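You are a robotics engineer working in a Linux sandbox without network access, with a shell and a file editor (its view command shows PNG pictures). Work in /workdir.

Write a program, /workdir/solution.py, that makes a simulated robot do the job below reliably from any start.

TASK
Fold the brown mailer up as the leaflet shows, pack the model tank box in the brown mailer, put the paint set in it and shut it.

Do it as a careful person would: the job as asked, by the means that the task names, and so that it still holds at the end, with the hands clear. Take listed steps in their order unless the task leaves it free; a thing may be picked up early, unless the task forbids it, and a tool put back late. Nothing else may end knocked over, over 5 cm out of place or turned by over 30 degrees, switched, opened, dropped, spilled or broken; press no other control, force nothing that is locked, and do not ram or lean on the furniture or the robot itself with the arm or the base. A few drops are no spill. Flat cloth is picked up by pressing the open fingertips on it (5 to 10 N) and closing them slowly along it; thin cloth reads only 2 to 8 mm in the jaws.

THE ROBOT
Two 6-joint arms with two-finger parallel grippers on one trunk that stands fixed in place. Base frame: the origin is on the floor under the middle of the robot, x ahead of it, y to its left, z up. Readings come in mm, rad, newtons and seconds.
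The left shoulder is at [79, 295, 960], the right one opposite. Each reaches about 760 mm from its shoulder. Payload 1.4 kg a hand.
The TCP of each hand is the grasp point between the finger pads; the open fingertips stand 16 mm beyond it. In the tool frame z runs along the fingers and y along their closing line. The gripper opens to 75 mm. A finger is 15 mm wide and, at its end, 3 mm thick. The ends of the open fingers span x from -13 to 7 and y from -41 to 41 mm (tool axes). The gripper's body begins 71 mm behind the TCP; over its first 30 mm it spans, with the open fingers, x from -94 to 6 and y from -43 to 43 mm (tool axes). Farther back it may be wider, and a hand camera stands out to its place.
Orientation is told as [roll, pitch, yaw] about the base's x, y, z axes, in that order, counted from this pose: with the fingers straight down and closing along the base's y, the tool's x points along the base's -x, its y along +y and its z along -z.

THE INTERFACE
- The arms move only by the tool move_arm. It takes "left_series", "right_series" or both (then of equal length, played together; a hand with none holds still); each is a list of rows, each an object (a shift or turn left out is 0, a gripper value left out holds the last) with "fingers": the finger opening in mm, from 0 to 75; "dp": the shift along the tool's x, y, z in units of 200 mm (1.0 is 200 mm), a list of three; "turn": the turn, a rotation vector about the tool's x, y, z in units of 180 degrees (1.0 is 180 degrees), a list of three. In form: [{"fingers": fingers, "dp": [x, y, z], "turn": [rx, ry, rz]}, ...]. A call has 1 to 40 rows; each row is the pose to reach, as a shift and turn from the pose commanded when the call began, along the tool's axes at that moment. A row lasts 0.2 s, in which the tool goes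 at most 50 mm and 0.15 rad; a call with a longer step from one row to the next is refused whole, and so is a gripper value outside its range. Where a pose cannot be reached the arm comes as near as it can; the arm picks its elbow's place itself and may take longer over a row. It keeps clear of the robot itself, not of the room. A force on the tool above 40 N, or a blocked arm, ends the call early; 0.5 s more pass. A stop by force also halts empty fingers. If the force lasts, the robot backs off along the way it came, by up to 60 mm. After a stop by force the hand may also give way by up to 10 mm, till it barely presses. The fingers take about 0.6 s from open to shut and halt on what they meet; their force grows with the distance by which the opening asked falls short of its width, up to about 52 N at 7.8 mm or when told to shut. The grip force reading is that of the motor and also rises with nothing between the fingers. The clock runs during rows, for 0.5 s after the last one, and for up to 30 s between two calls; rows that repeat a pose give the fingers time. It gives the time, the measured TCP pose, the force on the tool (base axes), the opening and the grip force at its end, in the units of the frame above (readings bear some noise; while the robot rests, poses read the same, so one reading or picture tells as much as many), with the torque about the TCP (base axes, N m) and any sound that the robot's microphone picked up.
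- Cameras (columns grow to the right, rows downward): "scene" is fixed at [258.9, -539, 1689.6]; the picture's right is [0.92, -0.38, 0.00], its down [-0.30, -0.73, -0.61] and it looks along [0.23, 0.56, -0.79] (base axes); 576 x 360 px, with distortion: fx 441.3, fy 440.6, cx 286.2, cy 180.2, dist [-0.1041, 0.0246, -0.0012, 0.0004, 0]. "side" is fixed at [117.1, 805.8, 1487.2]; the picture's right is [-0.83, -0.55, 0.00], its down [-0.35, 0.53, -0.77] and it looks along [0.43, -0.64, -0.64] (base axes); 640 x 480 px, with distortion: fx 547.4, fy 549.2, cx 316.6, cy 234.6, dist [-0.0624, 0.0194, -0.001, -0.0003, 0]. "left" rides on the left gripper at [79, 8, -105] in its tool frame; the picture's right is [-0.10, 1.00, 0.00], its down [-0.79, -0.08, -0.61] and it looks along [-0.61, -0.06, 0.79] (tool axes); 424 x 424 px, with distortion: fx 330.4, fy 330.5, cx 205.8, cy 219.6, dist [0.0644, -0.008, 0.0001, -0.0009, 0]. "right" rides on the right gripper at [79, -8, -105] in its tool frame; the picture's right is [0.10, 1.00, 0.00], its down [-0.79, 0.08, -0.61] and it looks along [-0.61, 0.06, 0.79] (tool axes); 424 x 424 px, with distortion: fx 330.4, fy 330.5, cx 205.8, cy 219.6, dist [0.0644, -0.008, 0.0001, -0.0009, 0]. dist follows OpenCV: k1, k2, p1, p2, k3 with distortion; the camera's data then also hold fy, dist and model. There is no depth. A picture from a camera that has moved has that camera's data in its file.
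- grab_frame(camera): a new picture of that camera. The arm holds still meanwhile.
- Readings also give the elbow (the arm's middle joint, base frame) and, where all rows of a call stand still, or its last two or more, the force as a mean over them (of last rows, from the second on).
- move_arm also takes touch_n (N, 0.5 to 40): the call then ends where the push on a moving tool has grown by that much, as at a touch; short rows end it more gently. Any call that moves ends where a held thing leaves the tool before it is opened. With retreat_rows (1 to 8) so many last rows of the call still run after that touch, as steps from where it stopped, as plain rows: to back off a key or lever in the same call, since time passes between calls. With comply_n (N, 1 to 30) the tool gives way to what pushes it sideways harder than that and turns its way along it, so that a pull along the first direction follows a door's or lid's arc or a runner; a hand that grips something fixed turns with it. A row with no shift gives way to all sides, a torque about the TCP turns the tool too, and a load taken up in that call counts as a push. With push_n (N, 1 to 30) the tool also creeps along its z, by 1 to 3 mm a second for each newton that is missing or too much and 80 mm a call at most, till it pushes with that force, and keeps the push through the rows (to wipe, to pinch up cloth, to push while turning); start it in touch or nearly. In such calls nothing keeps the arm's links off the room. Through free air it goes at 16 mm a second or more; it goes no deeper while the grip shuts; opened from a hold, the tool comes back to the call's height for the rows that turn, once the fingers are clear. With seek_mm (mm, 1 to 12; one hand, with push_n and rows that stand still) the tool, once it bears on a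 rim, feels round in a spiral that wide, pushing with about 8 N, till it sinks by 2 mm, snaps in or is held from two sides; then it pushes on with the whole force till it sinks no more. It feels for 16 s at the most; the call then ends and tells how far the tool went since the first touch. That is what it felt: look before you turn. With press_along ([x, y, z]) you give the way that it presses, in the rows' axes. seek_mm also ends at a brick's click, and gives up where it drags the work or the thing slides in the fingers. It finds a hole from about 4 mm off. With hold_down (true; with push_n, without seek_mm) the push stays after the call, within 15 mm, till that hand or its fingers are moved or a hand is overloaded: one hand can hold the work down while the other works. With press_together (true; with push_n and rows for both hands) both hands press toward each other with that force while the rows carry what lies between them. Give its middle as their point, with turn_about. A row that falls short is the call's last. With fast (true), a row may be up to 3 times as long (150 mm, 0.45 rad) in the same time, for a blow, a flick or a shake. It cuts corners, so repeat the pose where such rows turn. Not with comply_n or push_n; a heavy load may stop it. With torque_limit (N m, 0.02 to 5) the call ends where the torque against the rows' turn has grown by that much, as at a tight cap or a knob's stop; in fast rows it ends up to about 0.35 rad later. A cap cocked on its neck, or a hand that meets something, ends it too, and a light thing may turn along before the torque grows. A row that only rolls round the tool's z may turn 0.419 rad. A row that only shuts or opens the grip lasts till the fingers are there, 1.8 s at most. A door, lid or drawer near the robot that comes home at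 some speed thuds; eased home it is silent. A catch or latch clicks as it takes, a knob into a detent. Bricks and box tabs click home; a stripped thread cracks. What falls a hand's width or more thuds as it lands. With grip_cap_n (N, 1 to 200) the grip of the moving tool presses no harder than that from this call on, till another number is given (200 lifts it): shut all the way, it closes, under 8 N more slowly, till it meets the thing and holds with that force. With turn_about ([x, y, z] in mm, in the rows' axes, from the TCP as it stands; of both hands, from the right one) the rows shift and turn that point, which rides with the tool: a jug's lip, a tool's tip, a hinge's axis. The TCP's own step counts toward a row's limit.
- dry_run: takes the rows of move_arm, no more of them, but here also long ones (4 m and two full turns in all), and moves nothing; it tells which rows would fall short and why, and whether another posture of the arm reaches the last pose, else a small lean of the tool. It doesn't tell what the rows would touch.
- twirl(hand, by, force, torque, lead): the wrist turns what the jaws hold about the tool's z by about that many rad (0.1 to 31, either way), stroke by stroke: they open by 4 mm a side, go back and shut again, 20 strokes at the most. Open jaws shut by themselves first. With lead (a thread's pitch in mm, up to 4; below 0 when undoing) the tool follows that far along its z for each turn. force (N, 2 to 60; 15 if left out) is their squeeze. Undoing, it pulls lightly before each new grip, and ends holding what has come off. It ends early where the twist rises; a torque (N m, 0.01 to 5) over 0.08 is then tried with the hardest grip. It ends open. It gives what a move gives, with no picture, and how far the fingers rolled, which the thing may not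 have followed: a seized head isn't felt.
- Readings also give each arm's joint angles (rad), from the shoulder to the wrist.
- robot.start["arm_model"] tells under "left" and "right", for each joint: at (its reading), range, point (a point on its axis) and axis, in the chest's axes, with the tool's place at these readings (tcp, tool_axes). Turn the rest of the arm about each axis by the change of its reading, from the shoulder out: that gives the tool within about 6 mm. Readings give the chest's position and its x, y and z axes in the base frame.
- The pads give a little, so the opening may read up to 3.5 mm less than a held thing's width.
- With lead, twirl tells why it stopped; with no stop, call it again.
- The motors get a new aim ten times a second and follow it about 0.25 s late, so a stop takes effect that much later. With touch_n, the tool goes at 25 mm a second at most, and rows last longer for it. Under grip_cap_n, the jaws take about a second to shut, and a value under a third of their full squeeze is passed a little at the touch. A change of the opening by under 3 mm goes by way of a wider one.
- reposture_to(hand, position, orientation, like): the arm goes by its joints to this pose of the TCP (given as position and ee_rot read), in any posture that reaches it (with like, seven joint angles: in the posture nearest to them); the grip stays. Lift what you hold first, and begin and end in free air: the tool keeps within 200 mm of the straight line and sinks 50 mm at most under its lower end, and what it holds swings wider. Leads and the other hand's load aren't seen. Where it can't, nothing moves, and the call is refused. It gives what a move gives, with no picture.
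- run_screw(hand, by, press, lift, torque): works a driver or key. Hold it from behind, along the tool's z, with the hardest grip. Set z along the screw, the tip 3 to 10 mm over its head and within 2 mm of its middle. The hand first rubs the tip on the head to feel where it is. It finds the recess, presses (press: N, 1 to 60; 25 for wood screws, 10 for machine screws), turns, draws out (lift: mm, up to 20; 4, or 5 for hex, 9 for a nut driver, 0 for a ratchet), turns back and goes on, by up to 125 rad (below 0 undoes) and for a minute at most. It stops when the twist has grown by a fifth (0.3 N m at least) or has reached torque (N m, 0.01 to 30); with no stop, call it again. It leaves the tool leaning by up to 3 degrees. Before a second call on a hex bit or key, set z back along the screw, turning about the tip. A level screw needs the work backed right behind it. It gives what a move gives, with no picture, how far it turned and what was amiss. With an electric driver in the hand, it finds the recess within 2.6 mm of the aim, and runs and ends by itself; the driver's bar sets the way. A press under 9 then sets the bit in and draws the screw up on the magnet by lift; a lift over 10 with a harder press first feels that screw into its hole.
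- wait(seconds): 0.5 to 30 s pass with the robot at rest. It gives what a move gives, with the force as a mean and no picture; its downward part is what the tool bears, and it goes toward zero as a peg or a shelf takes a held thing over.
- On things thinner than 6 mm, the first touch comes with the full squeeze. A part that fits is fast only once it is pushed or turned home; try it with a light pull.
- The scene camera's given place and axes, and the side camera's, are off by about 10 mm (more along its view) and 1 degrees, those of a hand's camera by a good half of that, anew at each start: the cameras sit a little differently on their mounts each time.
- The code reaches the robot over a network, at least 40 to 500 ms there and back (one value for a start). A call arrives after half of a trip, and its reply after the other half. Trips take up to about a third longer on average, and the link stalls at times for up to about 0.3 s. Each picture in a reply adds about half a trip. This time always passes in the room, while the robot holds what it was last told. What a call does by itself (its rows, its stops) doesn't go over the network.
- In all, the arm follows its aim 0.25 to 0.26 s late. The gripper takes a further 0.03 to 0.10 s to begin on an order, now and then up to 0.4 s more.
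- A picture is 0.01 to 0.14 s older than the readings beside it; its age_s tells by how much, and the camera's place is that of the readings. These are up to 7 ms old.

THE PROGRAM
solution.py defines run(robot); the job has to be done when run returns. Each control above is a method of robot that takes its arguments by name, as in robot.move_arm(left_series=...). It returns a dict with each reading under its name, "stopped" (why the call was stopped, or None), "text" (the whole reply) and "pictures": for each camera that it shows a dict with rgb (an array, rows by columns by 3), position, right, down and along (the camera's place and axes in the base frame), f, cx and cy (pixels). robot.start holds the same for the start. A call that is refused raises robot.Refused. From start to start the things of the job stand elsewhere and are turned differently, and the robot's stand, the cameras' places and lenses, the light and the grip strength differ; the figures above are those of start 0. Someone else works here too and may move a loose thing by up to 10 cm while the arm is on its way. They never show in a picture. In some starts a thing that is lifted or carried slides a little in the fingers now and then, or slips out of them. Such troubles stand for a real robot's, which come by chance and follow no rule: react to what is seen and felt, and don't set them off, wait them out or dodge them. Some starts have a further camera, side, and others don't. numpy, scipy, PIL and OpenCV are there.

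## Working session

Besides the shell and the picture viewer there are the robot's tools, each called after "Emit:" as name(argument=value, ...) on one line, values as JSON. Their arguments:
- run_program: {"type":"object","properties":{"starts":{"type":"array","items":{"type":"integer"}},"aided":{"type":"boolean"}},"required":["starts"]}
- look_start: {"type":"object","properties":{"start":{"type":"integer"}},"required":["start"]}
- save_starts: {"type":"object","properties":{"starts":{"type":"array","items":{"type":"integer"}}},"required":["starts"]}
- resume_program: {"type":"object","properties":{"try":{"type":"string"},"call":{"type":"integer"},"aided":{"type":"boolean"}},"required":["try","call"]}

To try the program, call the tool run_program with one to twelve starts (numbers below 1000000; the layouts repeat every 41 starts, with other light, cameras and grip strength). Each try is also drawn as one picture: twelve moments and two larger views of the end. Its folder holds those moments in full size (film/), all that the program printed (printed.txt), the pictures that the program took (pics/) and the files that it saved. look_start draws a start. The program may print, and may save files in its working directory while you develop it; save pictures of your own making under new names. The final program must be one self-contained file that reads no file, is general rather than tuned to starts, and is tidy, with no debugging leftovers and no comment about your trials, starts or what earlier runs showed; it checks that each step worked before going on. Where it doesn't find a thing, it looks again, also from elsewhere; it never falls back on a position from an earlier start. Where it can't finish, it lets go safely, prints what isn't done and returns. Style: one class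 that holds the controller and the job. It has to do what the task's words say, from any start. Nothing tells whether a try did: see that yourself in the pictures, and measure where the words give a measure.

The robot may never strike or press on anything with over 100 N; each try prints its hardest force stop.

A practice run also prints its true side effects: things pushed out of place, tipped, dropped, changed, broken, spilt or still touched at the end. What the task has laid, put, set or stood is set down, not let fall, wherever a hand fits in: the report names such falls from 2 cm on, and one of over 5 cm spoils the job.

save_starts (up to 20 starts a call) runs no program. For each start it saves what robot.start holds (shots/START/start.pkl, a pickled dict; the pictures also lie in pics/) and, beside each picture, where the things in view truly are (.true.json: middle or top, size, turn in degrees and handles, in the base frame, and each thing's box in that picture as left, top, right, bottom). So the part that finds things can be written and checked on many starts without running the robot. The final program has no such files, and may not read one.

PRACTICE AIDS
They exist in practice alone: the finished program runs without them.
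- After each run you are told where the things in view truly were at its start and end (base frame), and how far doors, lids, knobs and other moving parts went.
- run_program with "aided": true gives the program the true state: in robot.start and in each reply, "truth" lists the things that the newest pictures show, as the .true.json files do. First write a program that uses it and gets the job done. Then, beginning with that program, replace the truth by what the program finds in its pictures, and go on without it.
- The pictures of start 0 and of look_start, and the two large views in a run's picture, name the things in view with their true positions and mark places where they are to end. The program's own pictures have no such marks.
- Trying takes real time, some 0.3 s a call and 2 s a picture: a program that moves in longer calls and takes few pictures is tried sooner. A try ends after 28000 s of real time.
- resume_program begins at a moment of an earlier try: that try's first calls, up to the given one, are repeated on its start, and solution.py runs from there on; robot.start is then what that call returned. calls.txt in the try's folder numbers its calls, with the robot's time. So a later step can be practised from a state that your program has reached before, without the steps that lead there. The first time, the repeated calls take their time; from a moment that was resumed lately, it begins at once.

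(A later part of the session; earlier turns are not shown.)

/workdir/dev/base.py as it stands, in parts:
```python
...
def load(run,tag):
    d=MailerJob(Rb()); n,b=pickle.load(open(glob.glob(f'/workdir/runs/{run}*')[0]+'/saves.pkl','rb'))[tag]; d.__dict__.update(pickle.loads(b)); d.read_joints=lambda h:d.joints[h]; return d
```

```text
truly, at the end (base frame, mm): brown mailer middle [394.0, -97.0, 751.0], turned -100.0 degrees; model tank box middle [400.0, -92.0, 763.0], turned 77.0 degrees; paint set middle [397.0, -99.0, 782.0], turned -103.0 degrees; brown mailer left wall top middle [409.0, -13.0, 812.0], turned to 94.0 degrees (shut 90.0, open 0.0); brown mailer left front ear middle [380.0, -8.0, 781.0], turned to 89.4 degrees (shut 90.0, open 0.0); brown mailer left outer wall middle [409.0, -9.0, 782.0], turned to 89.6 degrees (shut 90.0, open 0.0); brown mailer left inner wall middle [408.0, -16.0, 782.0], turned to 85.3 degrees (shut 90.0, open 0.0); brown mailer tuck flap middle [469.0, -109.0, 937.0], turned to -1.6 degrees (shut 90.0, open 0.0); brown mailer lid middle [458.0, -107.0, 862.0], turned to -3.1 degrees (shut 90.0, open 0.0); brown mailer right lid wing middle [423.0, -179.0, 865.0], turned to 92.8 degrees (shut 90.0, open 0.0); brown mailer left back ear middle [440.0, -18.0, 782.0], turned to 89.4 degrees (shut 90.0, open 0.0); brown mailer left lid wing middle [449.0, -30.0, 865.0], turned to 94.7 degrees (shut 90.0, open 0.0); brown mailer front wall middle [343.0, -88.0, 782.0], turned to 89.3 degrees (shut 90.0, open 0.0); brown mailer right wall top middle [380.0, -181.0, 813.0], turned to 85.5 degrees (shut 90.0, open 0.0); brown mailer back wall middle [448.0, -106.0, 782.0], turned to 84.8 degrees (shut 90.0, open 0.0); brown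 mailer right back ear middle [411.0, -186.0, 782.0], turned to 89.4 degrees (shut 90.0, open 0.0)
truly, parts that move: brown mailer left inner wall turns from 90 (shut) to 0 (open) degrees: -0 at the start, -0 to 107.2 on the way, 85.3 at the end; brown mailer left front ear turns from 90 (shut) to 0 (open) degrees: -0 at the start, -1 to 166.3 on the way, 89.4 at the end; brown mailer left wall top turns from 90 (shut) to 0 (open) degrees: -0 at the start, -0.4 to 98.4 on the way, 94 at the end; brown mailer left outer wall turns from 90 (shut) to 0 (open) degrees: -0 at the start, -0 to 90.4 on the way, 89.6 at the end; brown mailer left back ear turns from 90 (shut) to 0 (open) degrees: 0 at the start, -38.1 to 172 on the way, 89.4 at the end; brown mailer front wall turns from 90 (shut) to 0 (open) degrees: 0 at the start, 0 to 130.5 on the way, 89.3 at the end; brown mailer right front ear turns from 90 (shut) to 0 (open) degrees: -0 at the start, -0 to 164.8 on the way, 89.4 at the end; brown mailer left lid wing turns from 90 (shut) to 0 (open) degrees: 0 at the start, 0 to 172 on the way, 94.7 at the end
[519 t1059] shut r q58 e(5,3,-0) lid=1 tuck=120/-1 troubles 1
Traceback (most recent call last):
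  File "solution.py", line 1911, in run
    try: script(d)
         ~~~~~~^^^
  File "solution.py", line 1916, in script
    def script(d): d.run()
                   ~~~~~^^
  File "solution.py", line 1802, in run
    if not self.attempt(*step):
           ~~~~~~~~~~~~^^^^^^^
  File "solution.py", line 1893, in attempt
    s.save(title); return MailerJob.attempt(s,title,*a)
                          ~~~~~~~~~~~~~~~~~^^^^^^^^^^^^
  File "solution.py", line 1781, in attempt
    step()
    ~~~~^^
  File "solution.py", line 1742, in shut
    self.shut_lid("right")
    ~~~~~~~~~~~~~^^^^^^^^^
  File "solution.py", line 1485, in shut_lid
    self.move(pace=8, **{hand: path[-4:], holder: [self.here(holder), aside]})
    ~~~~~~~~~^^^^^^^^^^^^^^^^^^^^^^^^^^^^^^^^^^^^^^^^^^^^^^^^^^^^^^^^^^^^^^^^^
  File "solution.py", line 1847, in move
    if MOCK or not w or traceback.extract_stack()[-2].name in('leave','land'): return MailerJob.move(s,pace,rest,cap,**paths)
                                                                                      ~~~~~~~~~~~~~~^^^^^^^^^^^^^^^^^^^^^^^^^
  File "solution.py", line 249, in move
    goal = {hand: path[min(k, len(path) - 1)] for hand, path in paths.items()}
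                  ~~~~^^^^^^^^^^^^^^^^^^^^^^^
IndexError: list index out of range

start 108: the program ran to its end; ended at 806 s after 476 calls; force stops 0; side effects: none; picture: runs/069_start108/film.png
truly, at the start (base frame, mm): brown mailer middle [336.0, 17.0, 751.0], turned -71.0 degrees; model tank box middle [270.0, 345.0, 760.0], turned -109.0 degrees; brown mailer inside top [340.0, 18.0, 753.0], turned -71.0 degrees; paint set middle [478.0, -173.0, 758.0], turned -99.0 degrees; brown mailer left wall top middle [286.0, 162.0, 751.0], turned to -0.0 degrees (shut 90.0, open 0.0); brown mailer left inner wall middle [275.0, 193.0, 751.0], turned to -0.0 degrees (shut 90.0, open 0.0); brown mailer left outer wall middle [297.0, 130.0, 751.0], turned to -0.0 degrees (shut 90.0, open 0.0); brown mailer left back ear middle [377.0, 145.0, 751.0], turned to 0.0 degrees (shut 90.0, open 0.0); brown mailer left front ear middle [225.0, 92.0, 751.0], turned to -0.0 degrees (shut 90.0, open 0.0); brown mailer left lid wing middle [457.0, 164.0, 751.0], turned to 0.0 degrees (shut 90.0, open 0.0); brown mailer back wall middle [414.0, 44.0, 751.0], turned to -0.0 degrees (shut 90.0, open 0.0); brown mailer front wall middle [259.0, -10.0, 751.0], turned to 0.0 degrees (shut 90.0, open 0.0); brown mailer lid middle [490.0, 71.0, 751.0], turned to -0.0 degrees (shut 90.0, open 0.0); brown mailer right back ear middle [448.0, -58.0, 751.0], turned to 0.0 degrees (shut 90.0, open 0.0); brown mailer right outer wall middle [375.0, -95.0, 751.0], turned to -0.0 degrees (shut 90.0, open 0.0); brown mailer tuck flap middle [562.0, 96.0, 751.0], turned to -0.0 degrees (shut 90.0, open 0.0)
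truly, at the end (base frame, mm): brown mailer middle [389.0, 17.0, 751.0], turned -51.0 degrees; model tank box middle [270.0, 345.0, 760.0], turned -109.0 degrees; brown mailer inside top [392.0, 20.0, 753.0], turned -51.0 degrees; paint set middle [636.0, -175.0, 758.0], turned -104.0 degrees; brown mailer left lid wing middle [372.0, 132.0, 862.0], turned to 0.9 degrees (shut 90.0, open 0.0); brown mailer left wall top middle [334.0, 83.0, 813.0], turned to 87.3 degrees (shut 90.0, open 0.0); brown mailer left back ear middle [359.0, 103.0, 782.0], turned to 89.4 degrees (shut 90.0, open 0.0); brown mailer left outer wall middle [332.0, 86.0, 782.0], turned to 89.5 degrees (shut 90.0, open 0.0); brown mailer tuck flap middle [440.0, 60.0, 939.0], turned to -0.3 degrees (shut 90.0, open 0.0); brown mailer left inner wall middle [337.0, 80.0, 783.0], turned to 92.0 degrees (shut 90.0, open 0.0); brown mailer lid middle [435.0, 56.0, 862.0], turned to -0.4 degrees (shut 90.0, open 0.0); brown mailer back wall middle [430.0, 52.0, 782.0], turned to 85.7 degrees (shut 90.0, open 0.0); brown mailer right front ear middle [420.0, -67.0, 781.0], turned to 89.4 degrees (shut 90.0, open 0.0); mailer leaflet middle [599.0, 414.0, 883.0], turned -93.0 degrees; brown mailer right wall top middle [443.0, -48.0, 813.0], turned to 85.8 degrees (shut 90.0, open 0.0); brown mailer right outer wall middle [445.0, -51.0, 782.0], turned to 89.5 degrees (shut 90.0, open 0.0)
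truly, parts that move: brown mailer left wall top turns from 90 (shut) to 0 (open) degrees: -0 at the start, -0.4 to 97.6 on the way, 87.3 at the end; brown mailer left inner wall turns from 90 (shut) to 0 (open) degrees: -0 at the start, -0 to 112.3 on the way, 92 at the end; brown mailer left outer wall turns from 90 (shut) to 0 (open) degrees: -0 at the start, -0 to 90.4 on the way, 89.5 at the end; brown mailer left back ear turns from 90 (shut) to 0 (open) degrees: 0 at the start, -35.1 to 172 on the way, 89.4 at the end; brown mailer left front ear turns from 90 (shut) to 0 (open) degrees: -0 at the start, -1.5 to 166.6 on the way, 89.4 at the end; brown mailer left lid wing turns from 90 (shut) to 0 (open) degrees: 0 at the start, 0 to 1.3 on the way, 0.9 at the end; brown mailer back wall turns from 90 (shut) to 0 (open) degrees: -0 at the start, -0.1 to 151.6 on the way, 85.7 at the end; brown mailer front wall turns from 90 (shut) to 0 (open) degrees: 0 at the start, 0 to 130.4 on the way, 89.8 at the end
Not done: pack the model tank box; pack the paint set; fold the left wing; fold the right wing; shut the lid. troubles 4
```

```bash
cd /workdir; for k in 100 103; do echo "##### $k"; cut -c1-170 runs/069_start$k/log.txt | tr '\n' '|' | sed 's/|== /\n== /g'; echo; done
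```

```text
##### 100
== find the mailer 0|  search [480. -45.]|edge 217.5 box [480. -45.] 15.0 bias [ -3. -14.]|[20 t26] survey s q59 e(-6,14,0)|[20 t26] survey s q36 e(-5,15,1)|edge 222.5 box [474.5 -30.7] 14.0 bias [-8.5  0.3]
== make room 21|[23] find_thing l model r1.0 at [374. 297.] e[1. 1. 0.] 1 tilt0|  pull model [352. 354.]|  land pull_thing rise1 l(11,341,24) m(-1,1,0) F(-1,-1,5) g14.1/0 135.0|[32] find_thing l model r1.1 at [356. 352.] e[ 1. -0.  0.] 0 tilt0
== lay the blank out 33|[44 t69] lay_out r q54|[55 t89] lay_out r q-30 e(-9,4,-18)|[55 t89] lay_out r q63|[66 t110] lay_out r q47|[77 t130] lay_out r q71
== raise the front wall 78|[88 t145] raise_fron r q61 front=8|[98 t157] raise_fron r q62 front=13|[107 t170] raise_fron r q58 front=24|[109 t173] raise_fron r q71 front=24|  TXT 126 right hand out of reach, approached as far as the arm can: row 1 (row 1: the arm can't take that pose from this posture; short by 0.0 mm and 0.07 rad)|  reposture 129|[130 t206] raise_fron r q76 front=66
== raise the back wall 131|[145 t226] raise_back r q64|[156 t246] raise_back l q70|[166 t268] raise_back r q58 back=34|[180 t308] raise_back r q78 back=83
== close the right side 180|[193 t325] close_side r q65 rfe=0 rbe=-11/-14|[199 t348] fold_ear r q68 back=79 rbe=50/54|[207 t366] fold_ear r q65 back=68 rbe=84|[215 t383] fold_ear r q62 e(2,4,0) back=68 rfe=87|[219 t401] close_side r q66 back=82|[235 t432] close_side r q64 ro=88 rt=79 ri=96/103|  TXT 240 heard: click|[243 t443] close_side r q64 ro=87 rt=79 ri=96/99|[255 t459] close_side r q71 ro=87 rt=80 ri=96
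== close the left side 255|[269 t477] close_side l q62 lfe=1 lbe=-11/-14|[277 t503] fold_ear l q69 lbe=52|[285 t522] fold_ear l q68 lbe=87/90|[293 t538] fold_ear l q69 lfe=85|[310 t571] close_side l q63 tilt1 lo=0 lt=2 li=3|[326 t604] close_side l q50 lo=50 lt=37/33 li=69/72|[337 t628] close_side l q51 lo=50 lt=38/34 li=69|Could not close the left side yet: the left side does not latch|  in close_side:1671 l(122,-22,109) m(2,-2,-1) F(-2,1,0) g74.6/0 r(31,-53,28) m(-0,1,-1) F(-0,1,4) g2.1/58|[339 t628]   truth front=90 lfe=88 lbe=88 lo=52 lt=34 li=72 rfe=90 rbe=89 ro=90 rt=81 ri=98 x=378 y=-45 yaw=-93|[349 t643] script l q61 lfe=61/88 lbe=90 lo=48/52 lt=29/34 li=72|[363 t662] close_side l q55 lfe=61/88|[374 t687] close_side l q50 lo=50 lt=38/34 li=70|[385 t712] close_side l q48 lo=50 lt=37 li=70|[396 t736] close_side l q52 lo=50 lt=37 li=70|Could not close the left side yet: the left side does not latch|  in close_side:1671 l(121,-21,111) m(0,-1,1) F(-2,2,-0) g74.5/0 r(35,-53,26) m(3,-3,-3) F(-0,0,3) g1.9/58|[398 t736]   truth front=90 lfe=88 lbe=88 lo=52 lt=34 li=72 rfe=90 rbe=89 ro=90 rt=81 ri=99 x=378 y=-31 yaw=-92|[408 t751] script l q54 lfe=90 lbe=85/88 lo=47/52 lt=37 li=66/72|[423 t771] close_side l q49|[434 t795] close_side l q55 lo=49/52 lt=29/34 li=74|[445 t820] close_side l q52 lo=50 lt=38/34 li=69|[456 t844] close_side l q49 lo=48/52 lt=33 li=67/72|Could not close the left side yet: the left side does not latch|  in close_side:1671 l(122,-21,109) m(0,-3,-1) F(-1,1,-0) g74.5/0 r(33,-52,27) m(2,-2,-2) F(0,2,4) g2.2/58|[458 t844]   truth front=90 lfe=88 lbe=88 lo=52 lt=34 li=72 rfe=90 rbe=89 ro=90 rt=80 ri=99 x=379 y=-32 yaw=-92|[468 t859] script l q55 lfe=90 lbe=90 lo=50 lt=38/34 li=70|[481 t878] close_side l q50|[492 t902] close_side l q50 lo=50 lt=36 li=70|[503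 t927] close_side l q50 lo=50 lt=38/34 li=70|[514 t952] close_side l q50 lo=50 lt=37 li=70|Could not close the left side yet: the left side does not latch|  in close_side:1671 l(120,-20,110) m(-0,-0,-0) F(-2,2,-0) g74.6/0 r(33,-53,27) m(2,-2,-2) F(-1,-1,3) g2.3/58|[516 t952]   truth front=91 lfe=88 lbe=88 lo=52 lt=34 li=72 rfe=90 rbe=89 ro=90 rt=80 ri=99 x=379 y=-32 yaw=-92|Not done: close the left side; pack the model tank box; pack the paint set; fold the left wing; fold the right wing; shut the lid.|[524 t964] end lfe=88 lo=52 lt=34 li=72 rfe=90 rbe=89 ro=90 rt=80 ri=99 x=379 y=-32 yaw=-92|
##### 103
== find the mailer 0|  search [470.  35.]|edge 212.5 box [470.  35.] 15.0 bias [4. 5.]|[20 t31] survey s q59 e(-10,-0,-0)|[20 t31] survey s q61 e(-9,-1,-0)|edge 227.5 box [460.6  33.5] 14.0 bias [-5.4  3.5]
== make room 21|[23] find_thing l model r0.3 at [477. 350.] e[-0.  2.  0.] 1 tilt0|  pull model [358. 419.]|  land pull_thing rise-0 l(-96,304,22) m(0,0,-0) F(1,-0,5) g14.6/0 105.0|[32] find_thing l model r0.2 at [358. 417.] e[-1.  1.  0.] 0 tilt0|[35] find_thing r paint r0.4 at [ 524. -199.] e[2. 4. 0.] 0 tilt0|  pull paint [ 633. -199.]|  land pull_thing rise-1 r(9,-242,18) m(-2,-1,-0) F(-0,0,6) g14.4/0 88.0|[42] find_thing r paint r0.3 at [ 637. -199.] e[1. 3. 0.] 0 tilt0
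== lay the blank out 43|[53 t100] lay_out l q73|[64 t122] lay_out l q-40 e(-12,8,-21)|[64 t122] lay_out l q63|[75 t145] lay_out l q70|[85 t166] lay_out l q76|[96 t186] lay_out l q74
== raise the front wall 97|[107 t204] raise_fron l q60 front=12|[116 t220] raise_fron l q61 front=25|[118 t223] raise_fron l q75 front=25|[140 t263] raise_fron l q78 front=66
== raise the back wall 141|[157 t288] raise_back r q64|[168 t311] raise_back l q76|[178 t336] raise_back r q55 back=35|[192 t379] raise_back r q76 back=86
== close the right side 192|[205 t399] close_side r q66 rfe=0 rbe=-21|[213 t426] fold_ear r q65 back=80 rbe=53/57|[221 t447] fold_ear r q69 back=73 rbe=89|[229 t466] fold_ear r q67 back=73 rfe=87|[233 t484] close_side r q63 back=85|  TXT 245 heard: click|[250 t522] close_side r q59 ro=88 rt=82/84 ri=96|[262 t541] close_side r q68 ro=87 rt=81/89 ri=95/90
== close the left side 262|[274 t559] close_side l q79 lfe=0 lbe=-20|[281 t586] fold_ear l q79 lbe=53|[289 t606] fold_ear l q78 lbe=87/90|[296 t624] fold_ear l q78 lfe=86/89|[312 t659] close_side l q69 lo=50 lt=48/51 li=68/64|  TXT 318 heard: click|[323 t687] close_side l q77 lo=89 lt=84/80 li=97|[335 t706] close_side l q80 lo=88 lt=86 li=97/92
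== pack the model tank box 335|[353 t736] pack l q63|[355] find_thing l model r0.3 at [358. 419.] e[-1.  2.  0.] 0 tilt0|[365] in hand [-1.8  0.   1.5] -1.0 model r0.3 at [358. 418.] e[ 0. -2.  1.] -0 tilt0|[367] in hand [-0.2  0.   3.4] -1.0 model r1.1 at [388.  34.] e[-1.  1.  2.] -0 tilt1|[375 t777] pack l q56|[377] lies_inside l model r1.3 at [392.  32.] e[ 5. -3.  0.] 0 tilt0
== pack the paint set 377|[392 t812] pack r q65|[394] find_thing r paint r0.4 at [ 638. -198.] e[1. 4. 0.] -0 tilt0|  pull paint [ 559. -198.]|  land pull_thing rise-1 r(44,343,17) m(1,1,-1) F(-0,-0,5) g14.2/0 59.0|[403] find_thing r paint r0.4 at [ 563. -199.] e[1. 3. 0.] 1 tilt0|[411] in hand [-4.3  0.  -0.2] 0.0 paint r0.6 at [ 563. -202.] e[ 4.  2. -3.] 1 tilt0|[413] in hand [-8.1 -0.  -3.6] 2.0 paint r1.8 at [392.  40.] e[ 1.  6. -5.] 1 tilt0|[421 t871] pack r q63|[423] lies_inside r paint r1.2 at [389.  31.] e[2. 2. 0.] 1 tilt0
== fold the left wing 423|[438 t897] close_wing l q72|[440 t900] close_wing l q72 lid=0 lw=1|[449 t921] close_wing l q67 lid=-1 lw=89|[454 t929] close_wing l q66
== fold the right wing 454|[469 t954] close_wing r q55|[471 t956] close_wing r q60 lid=2 rw=3|[479 t976] close_wing r q61 e(1,6,1) lid=1 rw=90|[484 t984] close_wing r q39
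== shut the lid 484|[487 t990] shut l q68|  land hold_side rise-0 l(80,-35,67) m(1,-1,-2) F(1,2,10) g20.0/0 120.0|[495 t1004] shut r q74 e(1,6,1) lid=-0 tuck=2|[506 t1025] shut r q67 e(3,3,0) lid=-7 tuck=120/56|[510 t1033] end front=90 back=83 lid=-12 tuck=56 lfe=90 lbe=90 lo=90 lt=86 li=94 lw=93 rt=87 rw=93 x=383 y=-22 yaw=-99|
```

```bash
cd /workdir; for k in 111 82 98 108; do echo "##### $k"; awk '/== pack the paint|== make room|== pack the model/{p=1} /== lay the|== fold the/{p=0} p' runs/069_start$k/log.txt | cut -c1-200 | grep -v "truth"| head -42; done
```

```text
##### 111
== make room 21
== pack the model tank box 393
[411 t812] pack l q66
[413] find_thing l model r0.4 at [514. 400.] e[2. 0. 0.] -1 tilt0
[421] in hand [-2.  -0.  -1.5] 1.0 model r1.1 at [510. 398.] e[ 5. -1.  1.] -0 tilt1
  reposture 423
[424] in hand [-2.  0. -1.] 1.0 model r1.4 at [409.  41.] e[ 2. -3.  2.] -0 tilt1
[432 t850] pack l q56 tilt1
[434] lies_inside l model r1.4 at [423.  35.] e[ 6. -2.  0.] -1 tilt0
== pack the paint set 434
[449 t884] pack r q67
[451] find_thing r paint r0.3 at [ 767. -224.] e[-0. -3.  0.] 0 tilt0
  pull paint [ 571. -224.]
  TXT 453 stopped in row 1 (right hand): the force on the tool passed its limit at 40 N (the readings are from after the stop); the commanded pose is now the measured one
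Could not pack the paint set yet: a move was cut short: stopped in row 1 (right hand): the force on the tool passed its limit at 40 N (the readings are from after the stop); the commanded pose is now 
  in pack:1706 pull_thing:1882 pull_thing:1339 settle:357 l(130,-254,172) m(-0,-1,-2) F(-0,-0,0) g74.9/0 r(-19,406,21) m(0,0,0) F(7,-5,2) g13.9/0
  TXT 458 stopped in row 2 (right hand): the force on the tool passed its limit at 40 N (the readings are from after the stop); the commanded pose is now the measured one
While letting go: a move was cut short: stopped in row 2 (right hand): the force on the tool passed its limit at 40 N (the readings are from after the stop); the commanded pose is now the measured one
  reposture 461
[463 t909] script r q69
[482 t940] pack r q69
[484] find_thing r paint r0.3 at [ 773. -222.] e[ 1. -3.  0.] -0 tilt0
  pull paint [ 507. -222.]
  reposture 486
  TXT 487 stopped in row 1 (right hand): the force on the tool passed its limit at 40 N (the readings are from after the stop); the commanded pose is now the measured one
Could not pack the paint set yet: a move was cut short: stopped in row 1 (right hand): the force on the tool passed its limit at 40 N (the readings are from after the stop); the commanded pose is now 
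  in pack:1706 pull_thing:1882 pull_thing:1339 settle:357 l(137,-251,172) m(-0,-1,-3) F(0,0,0) g74.9/0 r(-20,402,4) m(0,0,0) F(11,-10,2) g14.0/0
  reposture 497
[499 t969] script r q69
[517 t998] pack r q69
[519] find_thing r paint r0.4 at [ 772. -223.] e[-0. -5.  0.] -1 tilt0
  pull paint [ 506. -223.]
  reposture 521
  TXT 522 stopped in row 1 (right hand): the force on the tool passed its limit at 40 N (the readings are from after the stop); the commanded pose is now the measured one
Could not pack the paint set yet: a move was cut short: stopped in row 1 (right hand): the force on the tool passed its limit at 40 N (the readings are from after the stop); the commanded pose is now 
  in pack:1706 pull_thing:1882 pull_thing:1339 settle:357 l(139,-249,172) m(-0,-1,-3) F(-0,-1,1) g74.9/0 r(-16,401,-3) m(0,0,0) F(0,1,-0) g13.8/0
  TXT 530 stopped in row 4 (right hand): the force on the tool passed its limit at 40 N (the readings are from after the stop); the commanded pose is now the measured one
While letting go: a move was cut short: stopped in row 4 (right hand): the force on the tool passed its limit at 40 N (the readings are from after the stop); the commanded pose is now the measured one
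  reposture 533
[535 t1030] script r q68
[554 t1061] pack r q68
[556] find_thing r paint r0.4 at [ 772. -222.] e[-0. -4.  0.] -1 tilt0
##### 82
== make room 21
== pack the model tank box 340
[358 t746] pack l q76 e(2,-4,1)
[360] find_thing l model r0.8 at [390. 384.] e[-9.  1.  0.] 1 tilt0
[370] in hand [4.6 0.  0.6] -0.0 model r0.6 at [391. 386.] e[-9.  3. -1.] 2 tilt0
[372] in hand [5.1 0.  0.2] -1.0 model r0.5 at [382. -30.] e[ 1. -3. -3.] 2 tilt0
[380 t789] pack l q71
[382] lies_inside l model r1.2 at [384. -29.] e[ 2. -2.  0.] 1 tilt0
== pack the paint set 382
[398 t825] pack r q68
  reposture 400
[401] find_thing r paint r0.7 at [760. -46.] e[12. 16.  0.] 2 tilt0
  pull paint [ 632. -108.]
  land pull_thing rise-0 r(-192,267,18) m(3,2,-2) F(6,-4,7) g13.9/0 25.0
  reposture 410
[411] find_thing r paint r0.9 at [752. -49.] e[ 4. 13.  0.] 2 tilt0
[413] find_thing r paint r0.9 at [747. -47.] e[-1. 15.  0.] 3 tilt0
  pull paint [ 624. -109.]
  land pull_thing rise0 r(-183,256,19) m(2,-2,-3) F(-2,0,6) g13.8/0 40.0
  TXT 419 stopped in row 3 (right hand): the force on the tool passed its limit at 40 N (the readings are from after the stop); the commanded pose is now the measured one
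Could not pack the paint set yet: a move was cut short: stopped in row 3 (right hand): the force on the tool passed its limit at 40 N (the readings are from after the stop); the commanded pose is now 
  in pack:1706 pull_thing:1882 pull_thing:1341 l(178,-281,169) m(-0,2,-5) F(0,0,1) g75.2/0 r(-166,249,10) m(0,0,0) F(1,-2,-0) g13.9/0
  reposture 429
[431 t889] script r q73
[450 t923] pack r q67
  reposture 452
[453] find_thing r paint r0.7 at [746. -52.] e[-2. 10.  0.] 2 tilt0
  pull paint [ 624. -112.]
  reposture 455
Could not pack the paint set yet: row 1 steps farther than a row can; nothing moved
  in pack:1706 pull_thing:1882 pull_thing:1339 settle:357 f:1823 call:67 _answer:53 l(188,-281,169) m(0,2,-5) F(-1,1,-0) g75.2/0 r(-236,279,123) m(-29,16,87) F(-3,2,10) g14.0/0
  TXT 458 stopped in row 2 (right hand): the arm was blocked (hand on something outside); the commanded pose is now the measured one
While letting go: a move was cut short: stopped in row 2 (right hand): the arm was blocked (hand on something outside); the commanded pose is now the measured one
  TXT 459 stopped in row 2 (right hand): the arm was blocked (hand on something outside); the commanded pose is now the measured one
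While letting go: a move was cut short: stopped in row 2 (right hand): the arm was blocked (hand on something outside); the commanded pose is now the measured one
  reposture 461
  TXT 462 stopped in row 3 (right hand): the arm was blocked; the commanded pose is now the measured one
While letting go: a move was cut short: stopped in row 3 (right hand): the arm was blocked; the commanded pose is now the measured one
  TXT 463 stopped in row 1 (right hand): the arm was blocked (hand on something outside); the commanded pose is now the measured one
Could not pack the paint set yet: a move was cut short: stopped in row 1 (right hand): the arm was blocked (hand on something outside); the commanded pose is now the measured one
  in look:1244 travel:469 l(187,-282,175) m(-0,1,1) F(0,0,0) g75.2/0 r(-164,276,-0) m(0,0,0) F(64,-43,18) g74.6/0
  TXT 466 stopped in row 1 (right hand): the arm was blocked (hand on something outside); the commanded pose is now the measured one
##### 98
== make room 21
[23] find_thing l model r8.3 at [301. 313.] e[19.  2.  0.] 1 tilt0
[25] find_thing l model r8.8 at [305. 316.] e[23.  4.  0.] 1 tilt0
[26] likely_places s model r1.1 at [285. 311.] e[ 3. -0.  0.] -0 tilt0
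[28] find_thing l model r8.5 at [302. 313.] e[20.  2.  0.] 1 tilt0
[30] find_thing l model r8.9 at [306. 316.] e[24.  4.  0.] 1 tilt0
[31] likely_places s model r7.3 at [324. 338.] e[42. 27.  0.] -82 tilt0
[33] find_thing l model r7.5 at [305. 316.] e[22.  4.  0.] 0 tilt0
[35] find_thing l model r8.9 at [307. 315.] e[25.  4.  0.] 1 tilt0
[37] find_thing l model r6.4 at [302. 316.] e[20.  4.  0.] 0 tilt0
[39] find_thing l model r8.5 at [304. 314.] e[22.  3.  0.] 1 tilt0
[41] find_thing l model rinf
[43] find_thing l model rinf
[45] find_thing l model rinf
Could not make room yet: the model tank box is not to be seen
  in make_room:1552 find_thing:1298 l(52,118,115) m(-0,-1,-0) F(2,-5,-1) g75.1/0 r(378,-12,176) m(1,-0,1) F(-1,-0,-1) g74.9/0
[55] find_thing l model r9.2 at [308. 316.] e[26.  4.  0.] 1 tilt0
[57] find_thing l model r9.2 at [309. 317.] e[27.  5.  0.] 1 tilt0
[58] likely_places s model r1.1 at [284. 312.] e[ 2. -0.  0.] -0 tilt0
[60] find_thing l model r8.1 at [301. 313.] e[19.  2.  0.] 1 tilt0
[62] find_thing l model r8.5 at [304. 315.] e[22.  4.  0.] 1 tilt0
[63] likely_places s model r7.5 at [325. 338.] e[43. 27.  0.] -87 tilt0
[65] find_thing l model r7.4 at [304. 316.] e[22.  4.  0.] 1 tilt0
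[67] find_thing l model r8.7 at [307. 315.] e[25.  3.  0.] 1 tilt0
[69] find_thing l model r6.3 at [303. 316.] e[21.  4.  0.] 0 tilt0
[71] find_thing l model r8.8 at [307. 316.] e[25.  4.  0.] 1 tilt0
[73] find_thing l model rinf
[75] find_thing l model rinf
[77] find_thing l model rinf
Could not make room yet: the model tank box is not to be seen
  in make_room:1552 find_thing:1298 l(52,118,114) m(-1,-1,-1) F(2,-5,-2) g75.1/0 r(378,-11,177) m(0,1,2) F(0,1,1) g74.9/0
[87] find_thing l model r9.3 at [309. 315.] e[27.  4.  0.] 1 tilt0
[89] find_thing l model r9.4 at [311. 316.] e[29.  5.  0.] 1 tilt0
[90] likely_places s model r1.1 at [285. 311.] e[ 3. -0.  0.] -0 tilt0
[92] find_thing l model r8.1 at [301. 314.] e[19.  2.  0.] 1 tilt0
[94] find_thing l model r8.6 at [305. 316.] e[23.  5.  0.] 1 tilt0
[95] likely_places s model r7.6 at [325. 338.] e[43. 27.  0.] -87 tilt0
[97] find_thing l model r7.4 at [305. 316.] e[23.  5.  0.] 0 tilt0
[99] find_thing l model r8.6 at [306. 315.] e[24.  4.  0.] 1 tilt0
[101] find_thing l model r6.3 at [303. 316.] e[21.  5.  0.] 0 tilt0
[103] find_thing l model r8.3 at [304. 315.] e[22.  4.  0.] 1 tilt0
[105] find_thing l model rinf
##### 108
== make room 21
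[23] find_thing r paint r0.3 at [ 478. -163.] e[5. 5. 0.] 2 tilt0
  pull paint [ 633. -163.]
  land pull_thing rise-0 r(225,77,19) m(0,1,-1) F(-0,1,5) g13.8/0 113.0
  reposture 32
[33] find_thing r paint r0.4 at [ 637. -163.] e[5. 7. 0.] 2 tilt0
== pack the model tank box 283
[300 t581] pack l q73
[302] find_thing l model r11.7 at [274. 331.] e[  9. -19.   0.] -1 tilt0
[304] find_thing l model r11.2 at [276. 326.] e[ 10. -24.   0.] -2 tilt0
[305] likely_places s model r0.9 at [268. 340.] e[  2. -10.   0.] 0 tilt0
[307] find_thing l model r11.4 at [275. 331.] e[ 10. -19.   0.] -1 tilt0
[309] find_thing l model r11.0 at [278. 326.] e[ 13. -24.   0.] -2 tilt0
[310] likely_places s model rinf
[312] find_thing l model r9.2 at [281. 334.] e[ 16. -16.   0.] 2 tilt0
[314] find_thing l model r10.0 at [273. 342.] e[ 8. -8.  0.] 0 tilt0
[316] find_thing l model rinf
[318] find_thing l model rinf
[320] find_thing l model rinf
Could not pack the model tank box yet: the model tank box is not to be seen
  in pack:1699 find_thing:1298 l(133,69,115) m(-1,-0,0) F(3,-2,-1) g74.8/0 r(187,-277,177) m(1,-0,2) F(0,1,-0) g74.9/0
[331 t616] script l q77
[350 t646] pack l q73
[352] find_thing l model r11.7 at [275. 331.] e[  9. -19.   0.] -1 tilt0
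[354] find_thing l model r11.1 at [276. 326.] e[ 11. -23.   0.] -2 tilt0
[355] likely_places s model r0.9 at [268. 340.] e[  2. -10.   0.] -0 tilt0
[357] find_thing l model r11.4 at [275. 331.] e[ 10. -19.   0.] -1 tilt0
[359] find_thing l model r11.1 at [277. 325.] e[ 12. -25.   0.] -2 tilt0
[360] likely_places s model rinf
[362] find_thing l model r9.0 at [280. 333.] e[ 15. -17.   0.] 3 tilt0
[364] find_thing l model r9.7 at [273. 341.] e[ 8. -9.  0.] -0 tilt0
[366] find_thing l model rinf
[368] find_thing l model rinf
[370] find_thing l model rinf
Could not pack the model tank box yet: the model tank box is not to be seen
  in pack:1699 find_thing:1298 l(131,72,115) m(-1,1,0) F(4,-2,-1) g75.2/0 r(188,-276,178) m(1,0,3) F(1,0,-0) g74.9/0
[381 t681] script l q72
[399 t710] pack l q74
[401] find_thing l model r11.6 at [274. 330.] e[  9. -20.   0.] -1 tilt0
[403] find_thing l model r11.2 at [275. 326.] e[ 10. -24.   0.] -2 tilt0
[404] likely_places s model r1.2 at [266. 340.] e[  1. -10.   0.] -0 tilt0
[406] find_thing l model r11.7 at [275. 332.] e[  9. -18.   0.] -1 tilt0
```

```bash
cd /workdir; cat dev/base.py dev/vis.py dev/mont.py dev/rd.py; ls runs/069_start98/pics | head -50; ls -la runs/069_start98 runs/069_start103
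```

```text
import sys,glob,pickle,numpy as np
G={}; exec(compile(''.join(open(f).read() for f in sorted(glob.glob('/workdir/src/[a-y]_*.py'))),'src','exec'),G); globals().update({k:v for k,v in G.items() if not k.startswith('__')})
np.set_printoptions(precision=1,suppress=True,linewidth=200)
class Rb:
    class Refused(Exception): pass
    start=pickle.load(open('/workdir/shots/6/start.pkl','rb'))
def load(run,tag):
    d=MailerJob(Rb()); n,b=pickle.load(open(glob.glob(f'/workdir/runs/{run}*')[0]+'/saves.pkl','rb'))[tag]; d.__dict__.update(pickle.loads(b)); d.read_joints=lambda h:d.joints[h]; return d
"vision test bed on logged looks"
import pickle,glob,sys,numpy as np,cv2,time
sys.path.insert(0,'/workdir/dev'); from mock import *
for k in('fit','learn_fingertips'): setattr(Dev,k,getattr(MailerJob,k))
def prep(D,l):
    s=l['shot']; p=dict(rgb=s['rgb'],right=U,down=V,along=Z,position=(0,0,0),f=1,cx=0,cy=0); sh=MailerJob.prepare(D,'scene',p); sh.update(s); return sh
def looks(pat,want=lambda l:'look' in l['where'][-3:] and l['camera'] in HANDS):
    for d in sorted(glob.glob('/workdir/runs/'+pat)):
        L,am=pickle.load(open(d+'/log.pkl','rb')); rb=Rb(); rb.start=dict(Rb.start,arm_model=am); D=Dev(Spy(rb)); known={}
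        for l in L:
            T={t['name'].replace('brown mailer ',''):t for t in l['truth']}; m=T.get('brown mailer'); fresh={n:T[t]['now'] for n,t in TN.items() if t in T}
            if not want(l) or not m: continue
            D.state=l['state'].copy(); D.spread=l['spread'].copy(); prior=D.state.copy(); D.place(frame(turn(Z,m['yaw']),np.add(m['centre'],(*l['bias'],0))),2)
            for n,a in fresh.items(): D.expect(n,a,1)
            kid=[n for n in('right wing','left wing','tuck','lid') if n in fresh]
            if 'back' not in fresh and kid:
                def err(b):
                    P=D.supposing(back=b); e=0
                    for n in kid:
                        p=D.panels[D.index[n]]; q=carry(inverse(P[D.index[n]]),np.add(T[TN[n]]['pivot'],(*l['bias'],0)))-p.pivot; e+=(np.cross(q,p.axis)**2).sum()
                    return e
                fresh['back']=min(np.arange(-2,96,.5),key=err); D.expect('back',fresh['back'],1)
            yield d.split('/')[-1],l,D,prior,fresh,m
def draw(D,sh,z=2):
    im=cv2.resize(sh['rgb'][...,::-1],None,fx=z,fy=z,interpolation=cv2.INTER_CUBIC); e=D.edges_in_view(sh); st,S,ag=D.edge_strength(sh,e,2.5)
    for p,k,s,a in zip(e.pixels,e.kinds,S.max(1),ag): cv2.circle(im,tuple(((p+.5)*z-.5).round().astype(int).tolist()),2 if s>.7 else 1,[(0,255,0),(255,255,0),(255,0,255)][k] if s>.7 else (0,0,255) if a else (99,99,99),-1)
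    return im
def sheet(ims,cols,w=None):
    ims=[cv2.resize(i,(w,i.shape[0]*w//i.shape[1]),interpolation=cv2.INTER_AREA) if w else i for i in ims]; ims+=[ims[0]*0]*(-len(ims)%cols); cv2.imwrite('/tmp/m.png',np.vstack([np.hstack(ims[i:i+cols]) for i in range(0,len(ims),cols)]))
import sys,cv2,glob,numpy as np,os
# mont.py cols size files...
cols=int(sys.argv[1]); w=int(sys.argv[2]); fs=sys.argv[3:]
ims=[]
for f in fs:
    im=cv2.imread(f); im=cv2.resize(im,(w,int(round(im.shape[0]*w/im.shape[1]))),interpolation=cv2.INTER_CUBIC if w>im.shape[1] else cv2.INTER_AREA)
    cv2.putText(im,os.path.basename(f)[:-4],(3,14),0,0.5,(0,255,255),1); ims.append(im)
rows=[]
for i in range(0,len(ims),cols):
    g=ims[i:i+cols]; h=max(x.shape[0] for x in g)
    g=[np.pad(x,((0,h-x.shape[0]),(0,0),(0,0))) for x in g]
    while len(g)<cols: g.append(g[0]*0)
    rows.append(np.hstack(g))
cv2.imwrite('/tmp/m.png',np.vstack(rows))
"rd.py run a b hand: readings"
import sys,pickle,glob,numpy as np
np.set_printoptions(precision=1,suppress=True,linewidth=200)
R=pickle.load(open(glob.glob(f'/workdir/runs/{sys.argv[1]}*')[0]+'/read.pkl','rb')); a,b=int(sys.argv[2]),int(sys.argv[3]); h=sys.argv[4]; o='left' if h=='right' else 'right'
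for n,k,r in R:
    if a<=n<=b and k!='grab_frame': print(n,k[:4],f"t{r['clock']:.1f}",np.array(r[h+'_position']),'F',np.array(r[h+'_contact_force']),f"g{r[h+'_opening']}/{r[h+'_grip_force']}",*([np.degrees(r[h+'_joint angles']).round()] if len(sys.argv)>5 else ['| o',np.array(r[o+'_position'])]),(r.get('stopped') or '')[:40])
000_left.json
000_left.png
000_right.json
000_right.png
000_scene.json
000_scene.png
000_side.json
000_side.png
002_scene.json
002_scene.png
003_side.json
003_side.png
004_left.json
004_left.png
005_right.json
005_right.png
008_left.json
008_left.png
009_right.json
009_right.png
011_left.json
011_left.png
012_right.json
012_right.png
015_left.json
015_left.png
016_right.json
016_right.png
019_left.json
019_left.png
020_right.json
020_right.png
023_left.json
023_left.png
024_right.json
024_right.png
028_left.json
028_left.png
030_left.json
030_left.png
031_scene.json
031_scene.png
033_left.json
033_left.png
035_left.json
035_left.png
036_side.json
036_side.png
039_left.json
039_left.png
runs/069_start103:
total 42000
drwxr-xr-x   4 agent agent     4096 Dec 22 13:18 .
drwxr-xr-x 110 agent agent     4096 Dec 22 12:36 ..
-rw-r--r--   1 agent agent    10702 Jan  1  1970 calls.txt
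drwxr-xr-x   2 agent agent     4096 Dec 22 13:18 film
-rw-r--r--   1 agent agent  1332325 Jan  1  1970 film.png
-rw-r--r--   1 agent agent 40263925 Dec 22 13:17 log.pkl
-rw-r--r--   1 agent agent     3489 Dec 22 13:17 log.txt
drwxr-xr-x   2 agent agent     4096 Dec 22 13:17 pics
-rw-r--r--   1 agent agent     1606 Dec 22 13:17 printed.txt
-rw-r--r--   1 agent agent   806035 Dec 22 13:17 read.pkl
-rw-r--r--   1 agent agent   443846 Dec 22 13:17 saves.pkl
-rw-r--r--   1 agent agent   110828 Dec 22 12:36 solution.py

runs/069_start98:
total 45712
drwxr-xr-x   4 agent agent     4096 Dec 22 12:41 .
drwxr-xr-x 110 agent agent     4096 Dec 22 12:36 ..
-rw-r--r--   1 agent agent     3080 Jan  1  1970 calls.txt
drwxr-xr-x   2 agent agent     4096 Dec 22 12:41 film
-rw-r--r--   1 agent agent  1432314 Jan  1  1970 film.png
-rw-r--r--   1 agent agent 45008436 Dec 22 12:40 log.pkl
-rw-r--r--   1 agent agent     4463 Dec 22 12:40 log.txt
drwxr-xr-x   2 agent agent     4096 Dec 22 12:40 pics
-rw-r--r--   1 agent agent      162 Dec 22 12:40 printed.txt
-rw-r--r--   1 agent agent   141912 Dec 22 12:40 read.pkl
-rw-r--r--   1 agent agent    73461 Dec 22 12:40 saves.pkl
-rw-r--r--   1 agent agent   110828 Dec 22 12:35 solution.py
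```

```bash
cd /workdir; cat > dev/pic.py <<'E'
"pic.py cols width RUN:call[:cam] ... -> /tmp/m.png from log.pkl"
import sys,pickle,glob,cv2,numpy as np
cols,w=int(sys.argv[1]),int(sys.argv[2]); C={}; ims=[]
for a in sys.argv[3:]:
    r,n=a.split(':')[:2]; d=glob.glob(f'/workdir/runs/{r}')[0]
    if d not in C: C[d]=pickle.load(open(d+'/log.pkl','rb'))[0]
    l=min(C[d],key=lambda l:abs(l['n']-int(n))); im=l['shot']['rgb'][...,::-1]; im=cv2.resize(im,(w,w*im.shape[0]//im.shape[1]),interpolation=cv2.INTER_CUBIC); im=np.pad(im,((0,w-im.shape[0]),(0,0),(0,0)))
    cv2.putText(im,f"{r[-3:]}:{l['n']}",(3,14),0,.5,(0,255,255),1); ims.append(im)
ims+=[ims[0]*0]*(-len(ims)%cols); cv2.imwrite('/tmp/m.png',np.vstack([np.hstack(ims[i:i+cols]) for i in range(0,len(ims),cols)]))
E
python dev/pic.py 3 424 069_start98:23 069_start108:302 069_start103:506 069_start95:457 069_start100:310 069_start100:326
```

```text
(no output)
```

View /tmp/m.png

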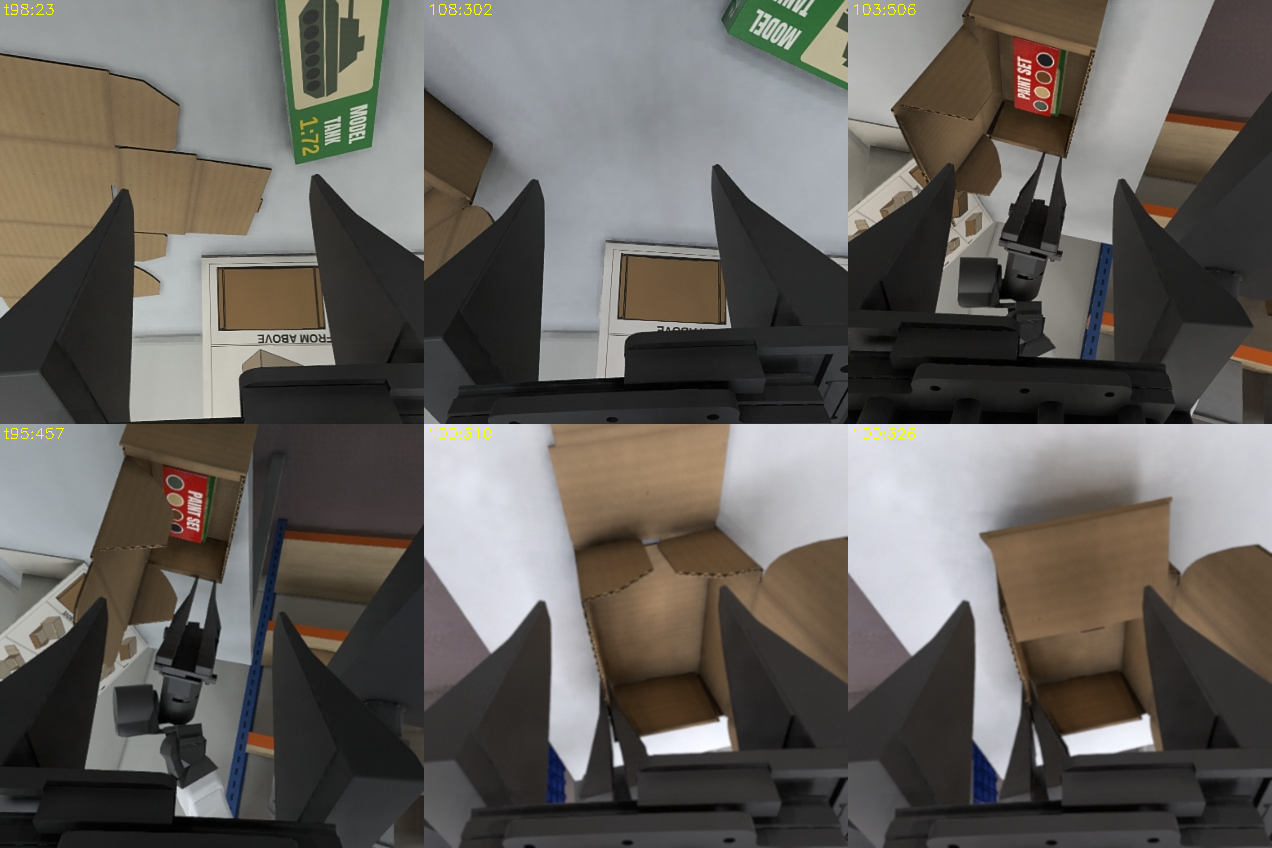

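```bash
cd /workdir; python dev/rd.py 069_start111 450 459 right j; echo; python dev/rd.py 069_start82 401 420 right j; for k in 91 96 121; do echo "##### $k"; awk '/== pack the paint/{p=1} /== fold the/{p=0} p' runs/069_start$k/log.txt | grep -E "find_thing|land|pull p|TXT|  in " | cut -c1-110 | head -16; done
```

```text
450 move t889.0 [ 640.7 -232.3  885.5] F [-7.8 -1.1 -0.8] g74.6/0.1 [ 7. 59.  0. 40. 50. 92.  3.] 
452 move t894.5 [ 756.1 -184.5  815.7] F [-8.6 -2.2  0.5] g13.9/0.0 [10. 81.  0. 26. 18. 92. -6.] 
453 move t895.9 [ 747.9 -186.   794.3] F [-8.6 -2.2  1.5] g13.9/0.1 [10. 83.  0. 24. 20. 92. -6.] stopped in row 1 (right hand): the force
456 move t897.7 [ 740.5 -187.2  779.2] F [-20.8  -4.1   1.5] g13.9/0.1 [10. 83.  0. 26. 21. 92. -6.] 
457 move t899.0 [ 740.5 -187.2  779.2] F [-21.2  -3.2   1.5] g13.9/0.2 [10. 83.  0. 26. 21. 92. -6.] 
458 move t900.3 [ 738.2 -187.7  768.9] F [ 7.7  1.9 -1.7] g13.9/0.0 [10. 84.  0. 26. 21. 92. -6.] stopped in row 2 (right hand): the force
459 move t901.4 [ 743.  -186.7  779.2] F [ 8.3  1.5 -0.4] g13.9/0.1 [10. 84.  0. 25. 20. 92. -6.] 

402 move t840.1 [712.6 -77.8 797.9] F [ 2.1  0.  -0.5] g13.8/0.1 [20. 84.  0. 19. 27. 92. -8.] 
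403 move t841.2 [713.  -74.8 794.7] F [0.3 0.3 0.5] g13.8/0.0 [20. 81.  0. 28. 20. 91. -8.] 
404 move t842.2 [702.5 -81.8 782.1] F [ 4.9  1.7 -1.7] g13.8/0.1 [20. 83.  0. 25. 26. 92. -7.] 
405 move t843.9 [709.9 -80.8 776. ] F [-1.9 -0.4  2. ] g13.8/0.0 [19. 84.  0. 25. 23. 92. -7.] 
406 move t845.6 [708.7 -80.8 773.5] F [-7.  -2.1  7.5] g13.9/0.0 [19. 83.  0. 28. 20. 92. -7.] 
407 move t849.1 [ 573.4 -138.8  757.2] F [4.2 3.2 2.7] g13.8/0.3 [ 18.  48.   0. 101. -17.  91.  -7.] 
408 move t851.2 [ 577.9 -138.5  799.6] F [ 0.1  0.  -2.8] g13.8/0.0 [ 18.  43.   0. 101. -12.  92.  -7.] 
409 move t854.4 [ 518.4 -161.3  870.8] F [-2.   0.1 -1.3] g74.9/0.1 [17. 44.  0. 68. 51. 91.  2.] 
410 repo t855.5 [ 520.2 -160.8  873.4] F [-2.8 -1.  -0.6] g74.9/0.0 [17. 44.  0. 68. 51. 91.  2.] 
412 move t858.1 [ 581.7 -128.2  873.8] F [-0.7 -0.7  1.2] g74.9/0.0 [18. 45.  0. 70. 32. 91.  2.] 
414 move t864.0 [698.6 -79.9 793.4] F [-0.3 -0.3  0.4] g13.9/0.1 [20. 75.  0. 39. 17. 92. -7.] 
415 move t865.1 [698.  -78.  794.2] F [ 6.3  2.4 -0.6] g13.9/0.1 [20. 75.  0. 39. 17. 91. -8.] 
416 move t866.4 [698.3 -78.4 793.3] F [ 4.7  1.8 -0.2] g13.9/0.0 [20. 75.  0. 40. 17. 92. -8.] 
417 move t868.0 [698.7 -78.7 775.5] F [-7.1 -2.8  2.8] g13.9/0.0 [20. 76.  0. 41. 13. 92. -8.] 
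418 move t869.7 [694.9 -80.  774.1] F [1.4 1.2 5.6] g13.8/0.1 [20. 76.  0. 40. 16. 92. -7.] 
419 move t871.1 [679.  -88.2 763.6] F [-2.4  0.7 -0.1] g13.9/0.0 [20. 71.  0. 54.  7. 92. -7.] stopped in row 3 (right hand): the force
##### 91
[360] find_thing r paint r2.3 at [ 814. -103.] e[61. 22.  0.] 0 tilt0
  pull paint [ 590. -103.]
  in pack:1706 pull_thing:1882 pull_thing:1338 travel:461 route:415 reach:226 l(115,-210,172) m(1,-1,-2) F(-1,
[391] find_thing r paint r0.4 at [ 749. -125.] e[-4.  1.  0.] 1 tilt0
[393] find_thing r paint r0.4 at [ 751. -126.] e[-2. -0.  0.] 2 tilt0
  pull paint [ 627. -126.]
  land pull_thing rise4 r(-25,389,16) m(1,-2,-9) F(7,-6,8) g14.2/0 18.0
[403] find_thing r paint r0.4 at [ 753. -125.] e[-5.  0.  0.] 1 tilt0
[405] find_thing r paint r0.6 at [ 752. -126.] e[-7. -1.  0.] 1 tilt0
  pull paint [ 565. -126.]
  land pull_thing rise-4 r(-28,381,14) m(-0,2,-3) F(5,-4,8) g13.9/0 31.0
[414] find_thing r paint r1.4 at [ 750. -122.] e[-8.  3.  0.] 3 tilt0
[416] find_thing r paint r0.5 at [ 753. -126.] e[-5. -2.  0.] 1 tilt0
  pull paint [ 565. -126.]
  land pull_thing rise-2 r(-29,383,14) m(-0,4,-4) F(-3,3,6) g14.2/0 29.0
[425] find_thing r paint r1.5 at [ 750. -123.] e[-8.  2.  0.] 3 tilt0
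##### 96
[444] find_thing r paint r0.3 at [ 779. -146.] e[  1. -13.   0.] -2 tilt0
  pull paint [ 644. -159.]
  land pull_thing rise-1 r(-96,345,17) m(-3,3,-2) F(-5,4,6) g14.1/0 26.0
[453] find_thing r paint r0.4 at [ 778. -144.] e[ -0. -11.   0.] -2 tilt0
[455] find_thing r paint r0.6 at [ 777. -149.] e[ -2. -16.   0.] -2 tilt0
  pull paint [ 642. -160.]
  land pull_thing rise-2 r(-96,348,15) m(-4,3,-3) F(-4,2,6) g14.6/0 24.0
[464] find_thing r paint r0.4 at [ 778. -143.] e[ -1. -11.   0.] -1 tilt0
[466] find_thing r paint r0.6 at [ 776. -147.] e[ -3. -15.   0.] -1 tilt0
  pull paint [ 641. -160.]
  land pull_thing rise-1 r(-94,345,16) m(-1,1,-4) F(3,-3,8) g13.6/0 25.0
[475] find_thing r paint r0.5 at [ 779. -143.] e[  1. -11.   0.] -2 tilt0
[477] find_thing r paint r0.4 at [ 777. -147.] e[ -2. -15.   0.] -2 tilt0
  pull paint [ 642. -160.]
  land pull_thing rise-0 r(-93,344,16) m(0,0,-4) F(1,-1,7) g14.4/0 23.0
  in pack:1708 l(121,-310,174) m(-2,-2,-0) F(-0,-1,0) g74.9/0 r(10,254,45) m(1,-1,-5) F(-1,-0,-3) g14.5/0
##### 121
[350] find_thing r paint r0.5 at [ 736. -154.] e[-2. -3.  0.] 0 tilt0
  pull paint [ 618. -154.]
  in pack:1706 pull_thing:1882 pull_thing:1340 land:1884 land:270 l(141,-202,173) m(-1,1,-2) F(-1,-0,0) g74.9/
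[386] find_thing r paint r0.7 at [739. -75.] e[-7. -3.  0.] 1 tilt0
[388] find_thing r paint r0.7 at [742. -72.] e[-3. -0.  0.] 0 tilt0
  pull paint [621. -87.]
  land pull_thing rise-1 r(-68,353,15) m(-1,-0,-4) F(-4,3,6) g14.3/0 38.0
  TXT 394 stopped in row 5 (right hand): the force on the tool passed its limit at 40 N (the readings are from
  in pack:1706 pull_thing:1882 pull_thing:1341 l(147,-199,172) m(-1,1,-3) F(-0,-0,-1) g74.9/0 r(-41,326,4) m(0
[427] find_thing r paint r0.5 at [745. -73.] e[-0. -2.  0.] 0 tilt0
  pull paint [623. -88.]
  land pull_thing rise-2 r(-73,354,16) m(-2,1,-3) F(-4,4,6) g13.8/0 35.0
[436] find_thing r paint r0.9 at [743. -75.] e[-3. -3.  0.] 0 tilt0
[438] find_thing r paint r0.7 at [746. -76.] e[ 1. -4.  0.] 0 tilt0
  pull paint [624. -90.]
  land pull_thing rise-2 r(-70,356,15) m(-1,1,-3) F(4,-2,6) g13.6/0 35.0
```

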